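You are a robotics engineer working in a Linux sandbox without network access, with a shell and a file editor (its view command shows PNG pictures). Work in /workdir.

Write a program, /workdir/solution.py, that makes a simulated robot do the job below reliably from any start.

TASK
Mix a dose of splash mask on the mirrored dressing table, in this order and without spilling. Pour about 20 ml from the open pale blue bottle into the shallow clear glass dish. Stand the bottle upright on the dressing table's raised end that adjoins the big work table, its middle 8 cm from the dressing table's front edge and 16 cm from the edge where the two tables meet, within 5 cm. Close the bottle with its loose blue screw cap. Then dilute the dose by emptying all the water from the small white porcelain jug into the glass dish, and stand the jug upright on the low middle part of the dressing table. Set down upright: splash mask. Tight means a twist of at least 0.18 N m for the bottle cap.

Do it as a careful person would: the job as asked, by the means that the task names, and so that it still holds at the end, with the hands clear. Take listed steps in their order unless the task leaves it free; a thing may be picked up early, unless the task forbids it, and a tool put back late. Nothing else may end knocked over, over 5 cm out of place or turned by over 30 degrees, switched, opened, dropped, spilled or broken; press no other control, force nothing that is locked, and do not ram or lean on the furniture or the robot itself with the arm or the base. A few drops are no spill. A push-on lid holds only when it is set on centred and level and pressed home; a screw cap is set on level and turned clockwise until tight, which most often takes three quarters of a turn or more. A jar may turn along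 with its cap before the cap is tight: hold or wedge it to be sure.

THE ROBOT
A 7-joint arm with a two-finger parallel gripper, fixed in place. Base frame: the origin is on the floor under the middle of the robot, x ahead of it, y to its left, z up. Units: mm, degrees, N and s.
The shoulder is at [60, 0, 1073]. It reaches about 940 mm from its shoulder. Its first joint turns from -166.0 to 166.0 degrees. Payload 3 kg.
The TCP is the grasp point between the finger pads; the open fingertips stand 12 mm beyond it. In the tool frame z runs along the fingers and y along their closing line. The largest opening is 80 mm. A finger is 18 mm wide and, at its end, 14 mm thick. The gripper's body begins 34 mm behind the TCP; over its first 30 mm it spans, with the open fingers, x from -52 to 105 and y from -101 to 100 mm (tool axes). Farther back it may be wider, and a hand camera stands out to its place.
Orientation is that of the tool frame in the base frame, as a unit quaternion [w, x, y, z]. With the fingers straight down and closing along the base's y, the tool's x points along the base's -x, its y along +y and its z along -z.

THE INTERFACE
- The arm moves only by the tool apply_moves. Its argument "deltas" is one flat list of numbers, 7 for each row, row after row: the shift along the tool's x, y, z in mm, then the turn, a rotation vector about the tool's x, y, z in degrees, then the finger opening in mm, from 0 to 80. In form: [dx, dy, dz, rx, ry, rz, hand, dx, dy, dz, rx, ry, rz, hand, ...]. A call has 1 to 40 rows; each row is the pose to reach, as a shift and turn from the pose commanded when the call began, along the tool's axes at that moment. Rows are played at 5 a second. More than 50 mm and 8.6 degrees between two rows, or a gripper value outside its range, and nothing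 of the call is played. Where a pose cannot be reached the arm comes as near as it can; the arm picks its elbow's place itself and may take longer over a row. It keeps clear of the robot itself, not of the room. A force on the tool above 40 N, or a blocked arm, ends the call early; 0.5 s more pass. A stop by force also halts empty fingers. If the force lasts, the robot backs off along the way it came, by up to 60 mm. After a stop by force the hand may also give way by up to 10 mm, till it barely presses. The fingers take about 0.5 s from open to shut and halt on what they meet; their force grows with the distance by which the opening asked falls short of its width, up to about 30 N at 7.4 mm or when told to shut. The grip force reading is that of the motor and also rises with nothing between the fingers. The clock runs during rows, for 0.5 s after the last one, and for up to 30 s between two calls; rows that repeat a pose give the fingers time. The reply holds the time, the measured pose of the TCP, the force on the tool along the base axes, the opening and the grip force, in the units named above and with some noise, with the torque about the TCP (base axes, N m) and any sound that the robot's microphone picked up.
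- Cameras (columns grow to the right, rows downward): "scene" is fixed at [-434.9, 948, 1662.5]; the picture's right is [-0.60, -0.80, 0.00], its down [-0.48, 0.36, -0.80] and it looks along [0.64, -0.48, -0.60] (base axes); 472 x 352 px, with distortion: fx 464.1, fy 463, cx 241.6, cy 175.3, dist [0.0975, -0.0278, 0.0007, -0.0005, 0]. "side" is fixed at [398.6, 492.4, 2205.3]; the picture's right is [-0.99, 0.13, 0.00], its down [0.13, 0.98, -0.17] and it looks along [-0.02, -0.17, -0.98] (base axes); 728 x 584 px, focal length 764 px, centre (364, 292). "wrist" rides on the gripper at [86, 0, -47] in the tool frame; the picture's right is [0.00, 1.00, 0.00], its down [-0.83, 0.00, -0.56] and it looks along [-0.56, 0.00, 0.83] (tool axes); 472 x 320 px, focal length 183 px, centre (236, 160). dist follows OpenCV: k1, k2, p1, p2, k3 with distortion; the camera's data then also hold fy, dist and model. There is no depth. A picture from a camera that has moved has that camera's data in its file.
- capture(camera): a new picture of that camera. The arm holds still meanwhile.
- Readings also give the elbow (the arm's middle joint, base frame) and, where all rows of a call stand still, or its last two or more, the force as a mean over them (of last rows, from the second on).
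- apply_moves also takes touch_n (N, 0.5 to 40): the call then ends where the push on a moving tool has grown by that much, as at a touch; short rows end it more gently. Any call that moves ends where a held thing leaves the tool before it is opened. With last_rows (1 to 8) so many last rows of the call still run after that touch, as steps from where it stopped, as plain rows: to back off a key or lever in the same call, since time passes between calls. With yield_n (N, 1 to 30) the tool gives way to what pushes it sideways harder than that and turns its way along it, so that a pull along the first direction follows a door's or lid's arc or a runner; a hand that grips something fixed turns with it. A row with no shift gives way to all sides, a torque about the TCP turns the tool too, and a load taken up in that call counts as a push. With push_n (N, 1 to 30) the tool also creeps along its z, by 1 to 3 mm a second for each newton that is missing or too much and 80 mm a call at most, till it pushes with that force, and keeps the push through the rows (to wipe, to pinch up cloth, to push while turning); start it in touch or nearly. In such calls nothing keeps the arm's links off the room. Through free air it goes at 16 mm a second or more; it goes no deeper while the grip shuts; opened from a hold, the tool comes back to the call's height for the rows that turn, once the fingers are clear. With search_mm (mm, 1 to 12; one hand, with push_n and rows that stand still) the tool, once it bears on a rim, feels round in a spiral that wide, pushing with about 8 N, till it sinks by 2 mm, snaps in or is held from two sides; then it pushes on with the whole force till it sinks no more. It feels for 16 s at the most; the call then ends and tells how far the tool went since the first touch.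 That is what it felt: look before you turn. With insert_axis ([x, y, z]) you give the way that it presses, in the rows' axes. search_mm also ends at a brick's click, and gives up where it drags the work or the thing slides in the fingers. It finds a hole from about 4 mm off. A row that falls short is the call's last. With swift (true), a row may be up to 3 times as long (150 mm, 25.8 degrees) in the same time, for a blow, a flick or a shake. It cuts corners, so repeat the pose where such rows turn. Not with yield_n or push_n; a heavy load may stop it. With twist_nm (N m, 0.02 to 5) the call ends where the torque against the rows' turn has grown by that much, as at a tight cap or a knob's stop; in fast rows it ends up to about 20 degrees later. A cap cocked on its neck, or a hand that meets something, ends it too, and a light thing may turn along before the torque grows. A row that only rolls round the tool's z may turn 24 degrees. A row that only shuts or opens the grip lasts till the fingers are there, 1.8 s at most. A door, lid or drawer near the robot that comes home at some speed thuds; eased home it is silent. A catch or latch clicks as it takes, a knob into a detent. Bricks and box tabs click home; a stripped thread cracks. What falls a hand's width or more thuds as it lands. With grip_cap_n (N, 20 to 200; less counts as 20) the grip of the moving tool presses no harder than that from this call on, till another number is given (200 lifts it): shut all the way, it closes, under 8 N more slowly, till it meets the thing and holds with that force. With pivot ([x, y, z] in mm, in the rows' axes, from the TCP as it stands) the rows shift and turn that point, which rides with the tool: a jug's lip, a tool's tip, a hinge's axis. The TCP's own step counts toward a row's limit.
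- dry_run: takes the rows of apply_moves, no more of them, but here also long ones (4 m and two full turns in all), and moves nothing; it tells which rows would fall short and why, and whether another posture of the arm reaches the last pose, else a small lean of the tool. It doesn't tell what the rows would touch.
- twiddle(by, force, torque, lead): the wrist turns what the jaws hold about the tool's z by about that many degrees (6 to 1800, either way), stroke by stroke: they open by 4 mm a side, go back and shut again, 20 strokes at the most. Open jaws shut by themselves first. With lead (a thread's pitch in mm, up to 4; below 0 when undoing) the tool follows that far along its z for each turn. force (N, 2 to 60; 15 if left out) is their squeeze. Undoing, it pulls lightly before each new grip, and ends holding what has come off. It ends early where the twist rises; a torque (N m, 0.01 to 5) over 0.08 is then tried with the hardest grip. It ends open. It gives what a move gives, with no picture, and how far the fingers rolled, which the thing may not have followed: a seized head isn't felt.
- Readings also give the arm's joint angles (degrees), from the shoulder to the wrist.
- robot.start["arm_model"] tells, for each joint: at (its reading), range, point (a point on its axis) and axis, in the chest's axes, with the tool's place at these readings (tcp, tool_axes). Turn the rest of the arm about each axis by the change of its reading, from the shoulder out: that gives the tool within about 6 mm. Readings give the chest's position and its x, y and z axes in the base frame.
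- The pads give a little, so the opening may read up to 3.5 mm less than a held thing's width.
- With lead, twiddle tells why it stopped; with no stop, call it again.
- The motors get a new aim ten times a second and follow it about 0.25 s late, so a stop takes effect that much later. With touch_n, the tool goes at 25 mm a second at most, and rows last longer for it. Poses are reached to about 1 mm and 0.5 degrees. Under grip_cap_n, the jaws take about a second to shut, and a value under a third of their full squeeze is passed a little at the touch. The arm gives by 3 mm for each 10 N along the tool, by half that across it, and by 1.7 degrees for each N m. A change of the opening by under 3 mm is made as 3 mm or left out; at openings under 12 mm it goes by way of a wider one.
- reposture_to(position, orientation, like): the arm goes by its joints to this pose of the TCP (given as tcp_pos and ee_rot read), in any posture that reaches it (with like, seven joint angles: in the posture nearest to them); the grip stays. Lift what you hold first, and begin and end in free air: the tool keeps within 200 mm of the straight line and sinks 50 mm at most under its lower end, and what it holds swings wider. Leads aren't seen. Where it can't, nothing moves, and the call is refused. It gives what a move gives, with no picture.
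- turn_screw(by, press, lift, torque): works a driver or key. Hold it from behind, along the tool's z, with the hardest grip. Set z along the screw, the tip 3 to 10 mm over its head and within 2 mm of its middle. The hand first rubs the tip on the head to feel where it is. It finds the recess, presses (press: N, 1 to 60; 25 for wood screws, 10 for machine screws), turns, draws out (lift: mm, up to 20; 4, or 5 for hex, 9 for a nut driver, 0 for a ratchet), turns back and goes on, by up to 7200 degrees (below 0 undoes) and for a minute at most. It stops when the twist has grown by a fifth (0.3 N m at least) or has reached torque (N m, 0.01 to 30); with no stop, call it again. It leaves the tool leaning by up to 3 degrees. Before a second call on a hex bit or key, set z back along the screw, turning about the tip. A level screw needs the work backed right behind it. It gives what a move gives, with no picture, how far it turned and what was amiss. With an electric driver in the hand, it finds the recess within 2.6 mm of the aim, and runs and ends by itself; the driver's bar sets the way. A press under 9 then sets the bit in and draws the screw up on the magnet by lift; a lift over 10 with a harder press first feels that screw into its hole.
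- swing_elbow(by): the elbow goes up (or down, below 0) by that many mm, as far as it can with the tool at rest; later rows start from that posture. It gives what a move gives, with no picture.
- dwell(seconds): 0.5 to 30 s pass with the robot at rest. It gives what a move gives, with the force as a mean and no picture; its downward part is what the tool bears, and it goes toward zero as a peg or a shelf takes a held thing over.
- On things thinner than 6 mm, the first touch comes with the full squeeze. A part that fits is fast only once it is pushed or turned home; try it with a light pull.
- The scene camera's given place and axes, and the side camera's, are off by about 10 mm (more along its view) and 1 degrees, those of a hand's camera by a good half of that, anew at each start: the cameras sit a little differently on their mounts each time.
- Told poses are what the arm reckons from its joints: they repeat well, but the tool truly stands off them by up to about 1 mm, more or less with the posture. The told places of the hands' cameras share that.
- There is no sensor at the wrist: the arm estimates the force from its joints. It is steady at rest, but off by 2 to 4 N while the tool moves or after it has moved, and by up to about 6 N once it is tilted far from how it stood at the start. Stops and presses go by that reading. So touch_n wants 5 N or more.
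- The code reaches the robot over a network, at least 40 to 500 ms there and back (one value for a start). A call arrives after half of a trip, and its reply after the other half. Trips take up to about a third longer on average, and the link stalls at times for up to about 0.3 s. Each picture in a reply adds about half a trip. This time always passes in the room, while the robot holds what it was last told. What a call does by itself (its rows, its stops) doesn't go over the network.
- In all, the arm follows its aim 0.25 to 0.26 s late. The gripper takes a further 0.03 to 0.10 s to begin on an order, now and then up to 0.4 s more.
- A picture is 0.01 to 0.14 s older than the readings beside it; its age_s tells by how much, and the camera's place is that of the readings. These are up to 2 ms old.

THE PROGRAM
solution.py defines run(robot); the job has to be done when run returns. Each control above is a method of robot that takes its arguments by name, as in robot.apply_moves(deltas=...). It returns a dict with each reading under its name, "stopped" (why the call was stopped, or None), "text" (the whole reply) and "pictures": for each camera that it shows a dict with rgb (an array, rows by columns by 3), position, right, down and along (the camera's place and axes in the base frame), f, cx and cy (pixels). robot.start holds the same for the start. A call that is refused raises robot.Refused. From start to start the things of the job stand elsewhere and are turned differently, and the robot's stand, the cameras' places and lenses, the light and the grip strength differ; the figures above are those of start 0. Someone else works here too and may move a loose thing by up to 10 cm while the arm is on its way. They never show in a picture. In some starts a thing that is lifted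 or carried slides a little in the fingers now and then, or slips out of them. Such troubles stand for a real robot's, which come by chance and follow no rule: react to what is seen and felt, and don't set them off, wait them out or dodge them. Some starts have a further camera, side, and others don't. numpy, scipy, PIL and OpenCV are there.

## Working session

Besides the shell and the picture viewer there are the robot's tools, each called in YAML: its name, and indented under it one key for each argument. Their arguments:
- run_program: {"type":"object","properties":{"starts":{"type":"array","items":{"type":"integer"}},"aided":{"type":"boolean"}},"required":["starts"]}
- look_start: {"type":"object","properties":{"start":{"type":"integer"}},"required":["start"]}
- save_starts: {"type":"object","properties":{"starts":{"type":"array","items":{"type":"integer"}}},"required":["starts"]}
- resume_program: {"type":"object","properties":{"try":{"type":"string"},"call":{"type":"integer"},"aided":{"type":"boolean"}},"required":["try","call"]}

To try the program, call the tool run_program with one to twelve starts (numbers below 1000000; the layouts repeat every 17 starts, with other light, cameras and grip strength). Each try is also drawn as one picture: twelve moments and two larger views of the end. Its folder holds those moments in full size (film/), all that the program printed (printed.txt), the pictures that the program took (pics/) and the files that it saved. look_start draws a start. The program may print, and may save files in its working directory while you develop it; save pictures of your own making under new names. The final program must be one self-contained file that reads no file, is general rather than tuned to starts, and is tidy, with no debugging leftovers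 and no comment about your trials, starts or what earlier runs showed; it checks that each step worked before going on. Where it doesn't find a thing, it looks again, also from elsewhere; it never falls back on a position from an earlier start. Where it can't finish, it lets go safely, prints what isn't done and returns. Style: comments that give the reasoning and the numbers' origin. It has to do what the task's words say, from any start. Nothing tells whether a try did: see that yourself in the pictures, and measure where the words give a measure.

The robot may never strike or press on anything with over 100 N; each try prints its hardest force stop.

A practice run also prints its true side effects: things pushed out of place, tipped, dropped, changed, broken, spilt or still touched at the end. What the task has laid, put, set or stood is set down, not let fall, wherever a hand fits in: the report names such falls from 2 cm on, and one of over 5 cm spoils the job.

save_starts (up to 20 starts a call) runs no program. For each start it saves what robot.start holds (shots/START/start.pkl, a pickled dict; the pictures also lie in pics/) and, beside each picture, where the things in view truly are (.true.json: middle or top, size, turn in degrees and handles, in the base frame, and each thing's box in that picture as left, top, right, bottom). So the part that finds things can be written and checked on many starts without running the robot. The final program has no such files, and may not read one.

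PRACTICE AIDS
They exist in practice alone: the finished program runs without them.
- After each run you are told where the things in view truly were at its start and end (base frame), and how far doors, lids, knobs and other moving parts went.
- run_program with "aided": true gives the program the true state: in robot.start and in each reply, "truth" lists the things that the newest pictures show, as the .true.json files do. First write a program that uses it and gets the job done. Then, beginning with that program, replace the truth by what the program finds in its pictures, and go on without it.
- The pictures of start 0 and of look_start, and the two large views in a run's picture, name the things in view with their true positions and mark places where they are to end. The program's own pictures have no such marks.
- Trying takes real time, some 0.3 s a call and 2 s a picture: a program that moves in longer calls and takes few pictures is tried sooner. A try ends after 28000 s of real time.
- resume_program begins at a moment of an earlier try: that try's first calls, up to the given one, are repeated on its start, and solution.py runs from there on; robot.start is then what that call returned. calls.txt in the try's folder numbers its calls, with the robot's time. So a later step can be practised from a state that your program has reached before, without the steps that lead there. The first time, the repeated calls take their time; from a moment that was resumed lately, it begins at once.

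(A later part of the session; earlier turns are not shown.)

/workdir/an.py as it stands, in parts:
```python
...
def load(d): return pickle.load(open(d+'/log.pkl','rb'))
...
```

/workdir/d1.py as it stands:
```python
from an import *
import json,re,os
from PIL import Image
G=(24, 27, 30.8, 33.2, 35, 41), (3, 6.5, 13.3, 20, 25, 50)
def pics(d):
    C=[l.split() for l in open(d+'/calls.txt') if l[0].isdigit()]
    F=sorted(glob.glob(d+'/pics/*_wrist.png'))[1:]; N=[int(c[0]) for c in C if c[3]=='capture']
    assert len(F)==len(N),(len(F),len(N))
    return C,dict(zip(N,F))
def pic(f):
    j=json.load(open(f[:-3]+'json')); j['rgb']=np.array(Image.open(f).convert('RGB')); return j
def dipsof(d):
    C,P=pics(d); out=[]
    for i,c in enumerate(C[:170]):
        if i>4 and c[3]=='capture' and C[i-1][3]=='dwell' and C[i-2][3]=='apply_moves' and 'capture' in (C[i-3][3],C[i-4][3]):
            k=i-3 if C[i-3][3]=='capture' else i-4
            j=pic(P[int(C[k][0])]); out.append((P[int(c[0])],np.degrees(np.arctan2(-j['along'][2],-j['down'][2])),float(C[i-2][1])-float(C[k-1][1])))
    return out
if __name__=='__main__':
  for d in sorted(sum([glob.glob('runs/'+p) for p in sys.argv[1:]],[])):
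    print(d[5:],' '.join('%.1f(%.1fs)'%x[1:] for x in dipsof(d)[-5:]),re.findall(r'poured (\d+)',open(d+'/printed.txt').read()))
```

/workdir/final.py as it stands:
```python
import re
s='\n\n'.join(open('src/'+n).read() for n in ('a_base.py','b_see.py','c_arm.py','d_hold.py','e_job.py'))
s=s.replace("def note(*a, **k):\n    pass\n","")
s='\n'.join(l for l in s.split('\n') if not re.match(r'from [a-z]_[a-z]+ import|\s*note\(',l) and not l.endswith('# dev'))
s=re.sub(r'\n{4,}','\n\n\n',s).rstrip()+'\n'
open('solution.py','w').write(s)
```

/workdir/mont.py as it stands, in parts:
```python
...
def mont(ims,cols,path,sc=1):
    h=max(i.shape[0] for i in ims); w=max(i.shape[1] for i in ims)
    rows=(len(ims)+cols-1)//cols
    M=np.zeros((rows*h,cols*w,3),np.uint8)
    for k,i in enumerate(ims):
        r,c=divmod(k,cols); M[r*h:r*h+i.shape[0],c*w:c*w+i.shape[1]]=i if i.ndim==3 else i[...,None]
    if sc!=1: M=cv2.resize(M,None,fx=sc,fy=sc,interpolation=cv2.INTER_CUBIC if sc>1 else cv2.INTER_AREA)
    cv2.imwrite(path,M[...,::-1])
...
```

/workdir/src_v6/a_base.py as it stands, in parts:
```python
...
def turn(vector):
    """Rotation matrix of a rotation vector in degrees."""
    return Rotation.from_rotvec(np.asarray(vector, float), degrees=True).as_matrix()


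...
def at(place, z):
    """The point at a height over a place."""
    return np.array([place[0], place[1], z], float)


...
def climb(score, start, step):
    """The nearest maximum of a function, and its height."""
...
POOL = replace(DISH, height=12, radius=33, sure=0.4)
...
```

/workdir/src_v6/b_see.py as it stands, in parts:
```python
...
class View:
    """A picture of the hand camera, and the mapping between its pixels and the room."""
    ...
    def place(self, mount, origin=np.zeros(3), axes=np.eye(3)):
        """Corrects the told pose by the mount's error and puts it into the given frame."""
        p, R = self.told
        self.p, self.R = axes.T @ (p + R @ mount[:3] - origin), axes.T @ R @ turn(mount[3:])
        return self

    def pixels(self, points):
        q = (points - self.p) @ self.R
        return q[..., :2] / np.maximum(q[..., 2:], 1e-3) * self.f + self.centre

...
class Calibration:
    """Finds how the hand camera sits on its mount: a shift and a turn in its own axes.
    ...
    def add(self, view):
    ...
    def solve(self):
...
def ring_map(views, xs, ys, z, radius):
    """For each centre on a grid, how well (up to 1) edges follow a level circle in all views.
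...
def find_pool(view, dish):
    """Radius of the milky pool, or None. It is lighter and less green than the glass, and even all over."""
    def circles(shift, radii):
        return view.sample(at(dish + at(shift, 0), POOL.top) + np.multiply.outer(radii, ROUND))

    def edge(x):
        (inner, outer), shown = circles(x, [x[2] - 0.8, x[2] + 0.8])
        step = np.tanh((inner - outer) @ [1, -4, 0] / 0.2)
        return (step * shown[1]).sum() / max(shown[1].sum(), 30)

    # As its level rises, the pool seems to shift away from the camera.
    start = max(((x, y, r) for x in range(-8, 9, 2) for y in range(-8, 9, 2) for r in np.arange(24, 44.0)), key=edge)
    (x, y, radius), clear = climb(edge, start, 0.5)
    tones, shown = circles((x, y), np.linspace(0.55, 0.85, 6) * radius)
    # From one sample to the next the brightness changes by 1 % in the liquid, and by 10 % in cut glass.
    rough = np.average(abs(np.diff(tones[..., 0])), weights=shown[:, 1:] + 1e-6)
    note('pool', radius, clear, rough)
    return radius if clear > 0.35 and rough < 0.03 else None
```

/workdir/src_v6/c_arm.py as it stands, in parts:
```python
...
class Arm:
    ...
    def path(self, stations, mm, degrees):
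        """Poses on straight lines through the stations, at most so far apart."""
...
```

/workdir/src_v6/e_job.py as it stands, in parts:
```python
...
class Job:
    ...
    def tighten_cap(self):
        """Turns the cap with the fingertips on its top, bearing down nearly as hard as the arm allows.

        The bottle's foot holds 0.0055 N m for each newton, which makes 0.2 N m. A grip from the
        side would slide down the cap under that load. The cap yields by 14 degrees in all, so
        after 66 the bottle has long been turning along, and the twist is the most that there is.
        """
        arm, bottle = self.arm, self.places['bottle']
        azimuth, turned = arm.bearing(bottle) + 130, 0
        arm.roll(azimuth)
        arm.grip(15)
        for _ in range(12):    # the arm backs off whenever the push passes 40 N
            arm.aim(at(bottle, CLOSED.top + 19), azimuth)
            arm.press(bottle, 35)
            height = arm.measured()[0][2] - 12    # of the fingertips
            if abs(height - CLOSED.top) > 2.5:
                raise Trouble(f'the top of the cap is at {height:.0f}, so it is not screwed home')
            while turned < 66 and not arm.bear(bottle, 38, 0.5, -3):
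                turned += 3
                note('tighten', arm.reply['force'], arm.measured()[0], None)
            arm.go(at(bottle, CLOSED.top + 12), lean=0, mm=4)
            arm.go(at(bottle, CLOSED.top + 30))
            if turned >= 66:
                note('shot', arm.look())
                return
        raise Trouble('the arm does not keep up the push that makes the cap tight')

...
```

```bash
cd /workdir && cat > d2.py <<'E'
from d1 import *
from mont import mont
import b_see
ims=[]
for d,xy in (('runs/046_start41007',(402,466)),('runs/041_start3010',(367,544)),('runs/046_start41006',(318,530))):
    D=dipsof(d)[-4:]; s=d
    for f,t,_ in D:
        v=View(pic(f)).place(np.zeros(6))
        got=[]; b_see.note=lambda *a: got.append(a)
        p,sc=None,None
        xs,ys=np.arange(-25,26.)+xy[0],np.arange(-25,26.)+xy[1]
        v2=View(pic(D[-1][0])).place(np.zeros(6))
        m=sum(ring_map([v2],xs,ys,POOL.top,r) for r in (32,33,34,35)); i,j=np.unravel_index(m.argmax(),m.shape); c=np.array([xs[i],ys[j],0])
        r=b_see.find_pool(v,c); s+=' | %.1f r=%.2f %.1fml clear %.2f'%(t,got[0][1],np.interp(got[0][1],*G),got[0][2])
        uv=v.pixels(at(c,POOL.top)).astype(int)
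        ims.append(cv2.resize(cv2.getRectSubPix(v.rgb,(130,110),(float(uv[0]),float(uv[1]))),None,fx=2.5,fy=2.5,interpolation=cv2.INTER_CUBIC))
    print(s)
mont(ims,4,'v/a.png')
E
python d2.py
```

```text
runs/046_start41007 | 135.4 r=24.97 4.1ml clear 0.74 | 136.7 r=26.51 5.9ml clear 0.66 | 138.3 r=29.15 10.4ml clear 0.68 | 138.3 r=30.49 12.7ml clear 0.67
runs/041_start3010 | 130.8 r=25.54 4.8ml clear 0.74 | 132.1 r=27.28 7.0ml clear 0.77 | 133.5 r=28.99 10.1ml clear 0.72 | 133.8 r=30.55 12.9ml clear 0.75
runs/046_start41006 | 131.8 r=34.28 23.0ml clear 0.25 | 133.4 r=29.17 10.4ml clear 0.66 | 134.9 r=31.70 15.8ml clear 0.63 | 135.8 r=33.88 21.9ml clear 0.61
```

View /workdir/v/a.png

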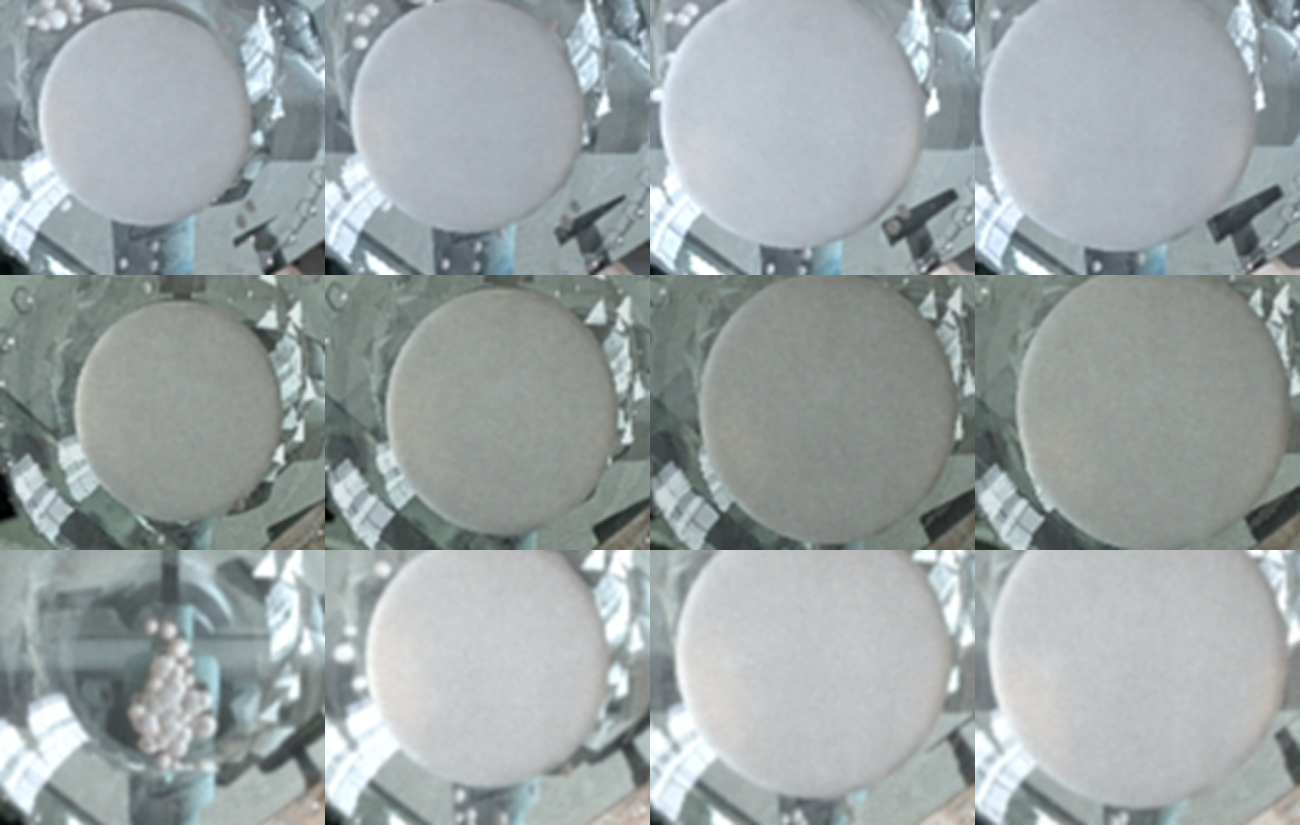

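```bash
cd /workdir && cat > d3.py <<'E'
from d1 import *
import b_see
def mount_of(d):
    f=d+'/mount.npy'
    if os.path.exists(f): return np.load(f)
    C,P=pics(d); cal=Calibration(); F=list(P.values())
    for f_ in F[:16]: cal.add(View(pic(f_)))
    m=cal.solve(); np.save(f,m); return m
if __name__=='__main__':
  for d,xy in (('runs/046_start41007',(402,466)),('runs/041_start3010',(367,544)),('runs/046_start41006',(318,530))):
    m=mount_of(d); print(d,m)
    for f,t,_ in dipsof(d)[-4:]:
        v=View(pic(f)).place(m)
        got=[]; b_see.note=lambda *a: got.append(a); s=''
        for sh in ((0,0),(2,0),(0,2),(-2,-2)):
            r=b_see.find_pool(v,np.array([xy[0]+sh[0],xy[1]+sh[1],0.])); s+=' r=%.2f %.1fml %.2f |'%(got[-1][1],np.interp(got[-1][1],*G),got[-1][2])
        print('  %.1f'%t,f[-13:-10],v.p[2].round(1),s)
E
python d3.py; grep -n "dwell" runs/046_start41007/calls.txt | tr '\n' ';'
```

```text
runs/046_start41007 [  2.1   1.8 -13.5   0.2   0.   -0.1]
  135.4 108 887.2  r=27.57 7.5ml 0.73 | r=27.57 7.5ml 0.73 | r=27.57 7.5ml 0.73 | r=27.57 7.5ml 0.73 |
  136.7 115 882.9  r=29.22 10.5ml 0.65 | r=29.22 10.5ml 0.65 | r=29.22 10.5ml 0.65 | r=29.22 10.5ml 0.65 |
  138.3 122 878.6  r=32.20 17.2ml 0.67 | r=32.20 17.2ml 0.67 | r=32.20 17.2ml 0.67 | r=32.20 17.2ml 0.67 |
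  138.3 129 878.6  r=33.69 21.4ml 0.65 | r=33.69 21.4ml 0.65 | r=33.69 21.4ml 0.65 | r=33.69 21.4ml 0.65 |
runs/041_start3010 [-0.1  9.8 -4.7  0.1 -0.4  0.1]
  130.8 085 895.9  r=27.57 7.5ml 0.74 | r=27.57 7.5ml 0.74 | r=27.57 7.5ml 0.74 | r=27.57 7.5ml 0.74 |
  132.1 092 890.7  r=29.56 11.1ml 0.76 | r=29.56 11.1ml 0.76 | r=29.56 11.1ml 0.76 | r=29.56 11.1ml 0.76 |
  133.5 099 886.1  r=31.50 15.3ml 0.71 | r=31.50 15.3ml 0.71 | r=31.50 15.3ml 0.71 | r=31.50 15.3ml 0.71 |
  133.8 106 884.3  r=33.25 20.1ml 0.72 | r=33.25 20.1ml 0.72 | r=33.25 20.1ml 0.72 | r=33.25 20.1ml 0.72 |
runs/046_start41006 [ 1.1 -1.2  4.   0.1 -0.1 -0. ]
  131.8 095 881.2  r=33.06 19.6ml 0.25 | r=33.06 19.6ml 0.25 | r=23.68 3.0ml 0.32 | r=33.06 19.6ml 0.25 |
  133.4 102 877.0  r=28.18 8.6ml 0.67 | r=28.18 8.6ml 0.67 | r=28.18 8.6ml 0.67 | r=28.18 8.6ml 0.67 |
  134.9 109 872.3  r=30.60 12.9ml 0.64 | r=30.60 12.9ml 0.64 | r=30.60 12.9ml 0.64 | r=30.60 12.9ml 0.64 |
  135.8 116 870.5  r=32.68 18.6ml 0.62 | r=32.68 18.6ml 0.62 | r=32.68 18.6ml 0.62 | r=32.68 18.6ml 0.62 |
63:63 105.7 s dwell;65:65 109.3 s dwell;69:69 114.9 s dwell;71:71 118.5 s dwell;75:75 124.0 s dwell;77:77 127.6 s dwell;81:81 133.2 s dwell;83:83 136.8 s dwell;87:87 142.4 s dwell;89:89 146.1 s dwell;93:93 151.5 s dwell;95:95 154.9 s dwell;99:99 160.3 s dwell;101:101 163.9 s dwell;105:105 168.8 s dwell;107:107 172.2 s dwell;298:298 424.0 s dwell;
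```

```bash
cd /workdir && cat > d4.py <<'E'
from d1 import *
import b_see
for d,xy in (('runs/046_start41007',(402,466)),('runs/041_start3010',(367,544))):
    C,P=pics(d); print(d,list(P)[:24]); F=list(P.values()); cal=Calibration(); k=0
    for n in (10,3,3):
        for f in F[k:k+n]: cal.add(View(pic(f)))
        k+=n; m=cal.solve(); print(m.round(2).tolist(),len(cal.pairs))
    for f,t,_ in dipsof(d)[-3:]:
        v=View(pic(f)).place(m)
        got=[]; b_see.note=lambda *a: got.append(a); s=''
        for sh in ((0,0),(4,0),(0,4),(-4,-4),(4,4),(-4,4),(4,-4)):
            r=b_see.find_pool(v,np.array([xy[0]+sh[0],xy[1]+sh[1],0.])); s+=' %.2f/%.1f'%(got[-1][1],np.interp(got[-1][1],*G))
        print('  %.1f'%t,f[-13:-10],v.p[2].round(1),s)
E
python d4.py; cat runs/046_start41007/printed.txt; diff runs/046_start41007/solution.py solution.py && sed -n 100,116p runs/046_start41007/calls.txt | tr '\n' ';'
```

```text
runs/046_start41007 [2, 4, 6, 8, 12, 16, 18, 20, 22, 24, 29, 31, 33, 38, 40, 42, 44, 46, 50, 52, 54, 56, 58, 60]
[2.22, 1.89, -13.93, 0.18, 0.03, -0.15] 41
[2.14, 1.87, -13.7, 0.19, 0.01, -0.15] 63
[2.14, 1.78, -13.55, 0.19, 0.01, -0.14] 86
  136.7 115 882.9  29.24/10.5 29.24/10.5 29.24/10.5 29.24/10.5 29.24/10.5 29.24/10.5 29.24/10.5
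  138.3 122 878.6  32.25/17.3 32.25/17.3 32.25/17.3 32.25/17.3 32.25/17.3 32.25/17.3 32.25/17.3
  138.3 129 878.6  33.73/21.5 33.73/21.5 33.73/21.5 33.73/21.5 33.73/21.5 33.73/21.5 33.73/21.5
runs/041_start3010 [2, 4, 6, 8, 12, 16, 18, 20, 22, 24, 27, 29, 31, 34, 36, 38, 40, 42, 46, 48, 50, 52, 54, 56]
[-0.57, 9.73, -4.94, 0.13, -0.35, 0.03] 37
[-0.47, 9.67, -4.65, 0.12, -0.39, 0.05] 53
[-0.11, 9.76, -4.7, 0.11, -0.43, 0.05] 74
  132.1 092 890.6  29.57/11.1 29.57/11.1 29.57/11.1 29.57/11.1 29.57/11.1 29.57/11.1 29.57/11.1
  133.5 099 886.0  31.47/15.2 31.47/15.2 31.47/15.2 31.47/15.2 31.47/15.2 31.47/15.2 31.47/15.2
  133.8 106 884.3  33.25/20.1 33.25/20.1 33.25/20.1 33.25/20.1 33.25/20.1 33.25/20.1 33.25/20.1
poured 24 ml
done
100 161.8 s apply_moves;101 163.9 s dwell;102 163.9 s capture;103 167.0 s apply_moves;104 167.0 s capture;105 168.8 s dwell;106 170.1 s apply_moves;107 172.2 s dwell;108 172.2 s capture;109 178.2 s apply_moves;110 178.3 s capture;111 179.8 s apply_moves;112 182.6 s apply_moves;113 182.7 s capture;114 184.1 s apply_moves;115 188.8 s apply_moves;116 189.8 s apply_moves;
```

```bash
cd /workdir && cat > d5.py <<'E'
from d3 import *
rng=np.random.default_rng(0)
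for d,xy in (('runs/046_start41007',(402,466)),('runs/041_start3010',(367,544)),('runs/046_start41006',(318,530))):
    m=mount_of(d); print(d)
    for f,t,_ in dipsof(d)[-2:]:
        A=turn([0,0,45]); v=View(pic(f)).place(m,np.zeros(3),A)
        got=[]; b_see.note=lambda *a: got.append(a); s=''
        for k in range(10):
            r=b_see.find_pool(v,A.T@np.array([xy[0],xy[1],0.])+rng.uniform(-2,2,3)); s+=' %.1f(%.2f)'%(np.interp(got[-1][1],*G),got[-1][2])
        print('  %.1f'%t,s)
E
python d5.py
```

```text
runs/046_start41007
  138.3  17.2(0.67) 17.2(0.67) 17.2(0.67) 17.2(0.67) 17.2(0.67) 17.2(0.67) 17.2(0.67) 17.2(0.67) 17.2(0.67) 17.3(0.67)
  138.3  21.3(0.65) 21.3(0.65) 23.7(0.56) 21.4(0.65) 21.4(0.65) 23.7(0.57) 21.4(0.65) 21.4(0.65) 21.4(0.65) 21.4(0.65)
runs/041_start3010
  133.5  15.3(0.71) 15.2(0.71) 15.3(0.71) 15.3(0.71) 15.3(0.71) 15.2(0.71) 15.2(0.71) 15.3(0.71) 15.5(0.70) 15.2(0.71)
  133.8  20.0(0.72) 20.1(0.72) 19.8(0.72) 20.0(0.72) 20.5(0.72) 20.1(0.72) 20.1(0.72) 20.0(0.72) 20.1(0.72) 20.2(0.72)
runs/046_start41006
  134.9  12.9(0.64) 12.9(0.64) 12.9(0.64) 13.0(0.64) 12.9(0.64) 12.9(0.64) 12.9(0.64) 12.9(0.64) 12.9(0.64) 13.0(0.64)
  135.8  18.5(0.62) 18.6(0.62) 18.6(0.62) 18.5(0.62) 18.5(0.62) 18.5(0.62) 18.5(0.62) 18.6(0.62) 18.6(0.62) 18.5(0.62)
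```

```bash
cd /workdir && cp src/b_see.py old/b_see_v6.py && python - <<'E'
p='src/b_see.py'; s=open(p).read()
old="""    start = max(((x, y, r) for x in range(-8, 9, 2) for y in range(-8, 9, 2) for r in np.arange(24, 44.0)), key=edge)
    (x, y, radius), clear = climb(edge, start, 0.5)
"""
new="""    starts = sorted(((x, y, r) for x in range(-8, 9, 2) for y in range(-8, 9, 2) for r in range(24, 44)), key=edge)
    # From one start alone the fit may end on a circle that follows only a part of the edge.
    (x, y, radius), clear = max((climb(edge, start, 0.5) for start in starts[-8:]), key=lambda fit: fit[1])
"""
assert old in s; open(p,'w').write(s.replace(old,new))
E
cat > d6.py <<'E'
from d3 import *
import importlib.util, time
from multiprocessing import Pool
sp=importlib.util.spec_from_file_location('oldsee','old/b_see_v6.py'); old=importlib.util.module_from_spec(sp); sp.loader.exec_module(old)
DISHES={3001:(353,495),3002:(354,495),3003:(384,514),3004:(361,491),3005:(414,485),3006:(537,96),3007:(379,407),3008:(358,468),3009:(334,422),3010:(367,544),3011:(318,530),3012:(402,466),2011:(353,566),3013:(632,94),3014:(354,566),3015:(353,495),3016:(300,545),3017:(605,72),41001:(537,96),41002:(379,407),41003:(358,468),41004:(334,422),41005:(367,544),41006:(318,530),41007:(402,466)}
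def one(d):
    cv2.setNumThreads(1); rng=np.random.default_rng(0); xy=DISHES[int(d.split('start')[1])]
    m=mount_of(d); s=d[9:]+' printed '+re.findall(r'poured (\d+)',open(d+'/printed.txt').read())[0]; none=[0,0]
    D=dipsof(d)
    for i,(f,t,_) in enumerate(D):
        A=turn([0,0,45]); v=View(pic(f)).place(m,np.zeros(3),A); R=[]
        for k in range(8 if i>=len(D)-2 else 2):
            c=A.T@np.array([xy[0],xy[1],0.])+rng.uniform(-2,2,3)
            R.append([np.interp(r,*G) if r else 0 for r in (old.find_pool(v,c),b_see.find_pool(v,c))])
        R=np.array(R)
        if i>=len(D)-2: s+=' | old %.1f-%.1f new %.1f-%.1f'%(R[:,0].min(),R[:,0].max(),R[:,1].min(),R[:,1].max())
        elif np.ptp(R)>1: s+=' [%d: %s]'%(i,R.T.ravel())
    return s
if __name__=='__main__':
    with Pool(os.cpu_count()) as p:
        for s in p.imap(one,sorted(glob.glob('runs/04[126]_*'))): print(s,flush=True)
E
nproc; time timeout 560 python d6.py
```

```text
2
start3001 printed 19 | old 13.8-16.3 new 13.9-13.9 | old 18.5-20.5 new 18.5-18.6
start3002 printed 20 | old 16.3-16.4 new 16.3-16.4 | old 20.0-20.1 new 20.0-20.0
start3003 printed 21 | old 16.2-16.4 new 16.2-16.3 | old 20.7-20.8 new 20.8-20.8
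start3004 printed 19 | old 11.4-11.5 new 11.5-11.5 | old 19.3-19.6 new 19.3-19.4
start3005 printed 20 | old 12.9-15.8 new 12.9-12.9 | old 20.2-20.3 new 20.2-20.3
start3006 printed 21 [7: [17.1 17.  14.5 14.5]] | old 18.0-18.1 new 18.0-18.1 | old 20.6-20.9 new 20.7-20.8
start3007 printed 19 | old 16.2-16.3 new 16.3-16.4 | old 18.8-19.0 new 18.8-19.1
start3008 printed 19 | old 13.5-13.6 new 13.5-13.7 | old 18.8-19.0 new 18.8-19.0
start3009 printed 19 | old 16.7-17.1 new 16.7-16.9 | old 17.8-18.4 new 17.8-18.4
start3010 printed 23 | old 15.2-15.3 new 15.2-15.2 | old 20.1-22.9 new 19.8-20.2
start3011 printed 19 | old 16.0-16.2 new 16.1-16.2 | old 19.3-22.5 new 19.2-19.4
start3012 printed 18 | old 17.8-17.9 new 17.8-17.9 | old 18.4-18.5 new 18.4-18.5
start2011 printed 22 | old 15.5-15.6 new 15.5-15.6 | old 21.5-24.1 new 21.5-21.6
start3013 printed 19 | old 13.0-13.1 new 13.0-13.0 | old 18.8-18.9 new 18.7-18.8
start3014 printed 19 | old 14.5-16.2 new 14.5-14.5 | old 18.6-19.3 new 18.6-18.8
start3015 printed 20 | old 17.2-18.6 new 17.2-17.3 | old 19.4-19.6 new 19.5-19.5
start3016 printed 21 | old 17.1-17.2 new 17.0-17.2 | old 20.8-20.9 new 20.8-20.9
start3017 printed 19 | old 11.1-11.2 new 11.1-11.2 | old 19.2-19.4 new 19.2-19.4
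start41001 printed 20 | old 16.8-16.9 new 16.8-16.9 | old 19.6-32.9 new 19.6-19.8
start41002 printed 21 | old 17.4-19.4 new 17.4-17.6 | old 21.1-22.4 new 22.3-22.4
start41003 printed 19 | old 13.1-13.2 new 13.1-13.2 | old 18.3-19.9 new 18.3-18.5
start41004 printed 20 | old 16.6-16.8 new 16.6-16.6 | old 20.3-20.5 new 20.3-20.5
start41005 printed 19 | old 16.1-16.3 new 16.0-16.3 | old 18.5-18.6 new 18.5-18.6
start41006 printed 19 | old 12.9-13.0 new 12.9-13.0 | old 18.4-18.6 new 18.5-18.6
start41007 printed 24 | old 17.1-17.2 new 17.2-17.2 | old 21.4-24.1 new 21.3-21.4
real	1m58.663s
user	3m48.193s
sys	0m4.514s
```

```bash
cd /workdir && python - <<'E'
p='src/e_job.py'; s=open(p).read()
old="""        The bottle's foot holds 0.0055 N m for each newton, which makes 0.2 N m. A grip from the
        side would slide down the cap under that load. The cap yields by 14 degrees in all, so
"""
new="""        The bottle's foot holds at least 0.0055 N m for each newton, which makes 0.2 N m. A grip from
        the side would slide down the cap under that load. The cap yields by 14 degrees in all, so
"""
assert old in s; open(p,'w').write(s.replace(old,new))
E
python final.py && python -m py_compile solution.py && awk 'length>120' solution.py; diff final_v2.py solution.py; grep -n "note(\|# dev\|truth\|pickle\|open(" solution.py; cp solution.py final_v3.py; rm -rf src_v7; cp -r src src_v7
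```

```text
375,376c375,377
<     start = max(((x, y, r) for x in range(-8, 9, 2) for y in range(-8, 9, 2) for r in np.arange(24, 44.0)), key=edge)
<     (x, y, radius), clear = climb(edge, start, 0.5)
---
>     starts = sorted(((x, y, r) for x in range(-8, 9, 2) for y in range(-8, 9, 2) for r in range(24, 44)), key=edge)
>     # From one start alone the fit may end on a circle that follows only a part of the edge.
>     (x, y, radius), clear = max((climb(edge, start, 0.5) for start in starts[-8:]), key=lambda fit: fit[1])
1025,1026c1026,1027
<         The bottle's foot holds 0.0055 N m for each newton, which makes 0.2 N m. A grip from the
<         side would slide down the cap under that load. The cap yields by 14 degrees in all, so
---
>         The bottle's foot holds at least 0.0055 N m for each newton, which makes 0.2 N m. A grip from
>         the side would slide down the cap under that load. The cap yields by 14 degrees in all, so
```

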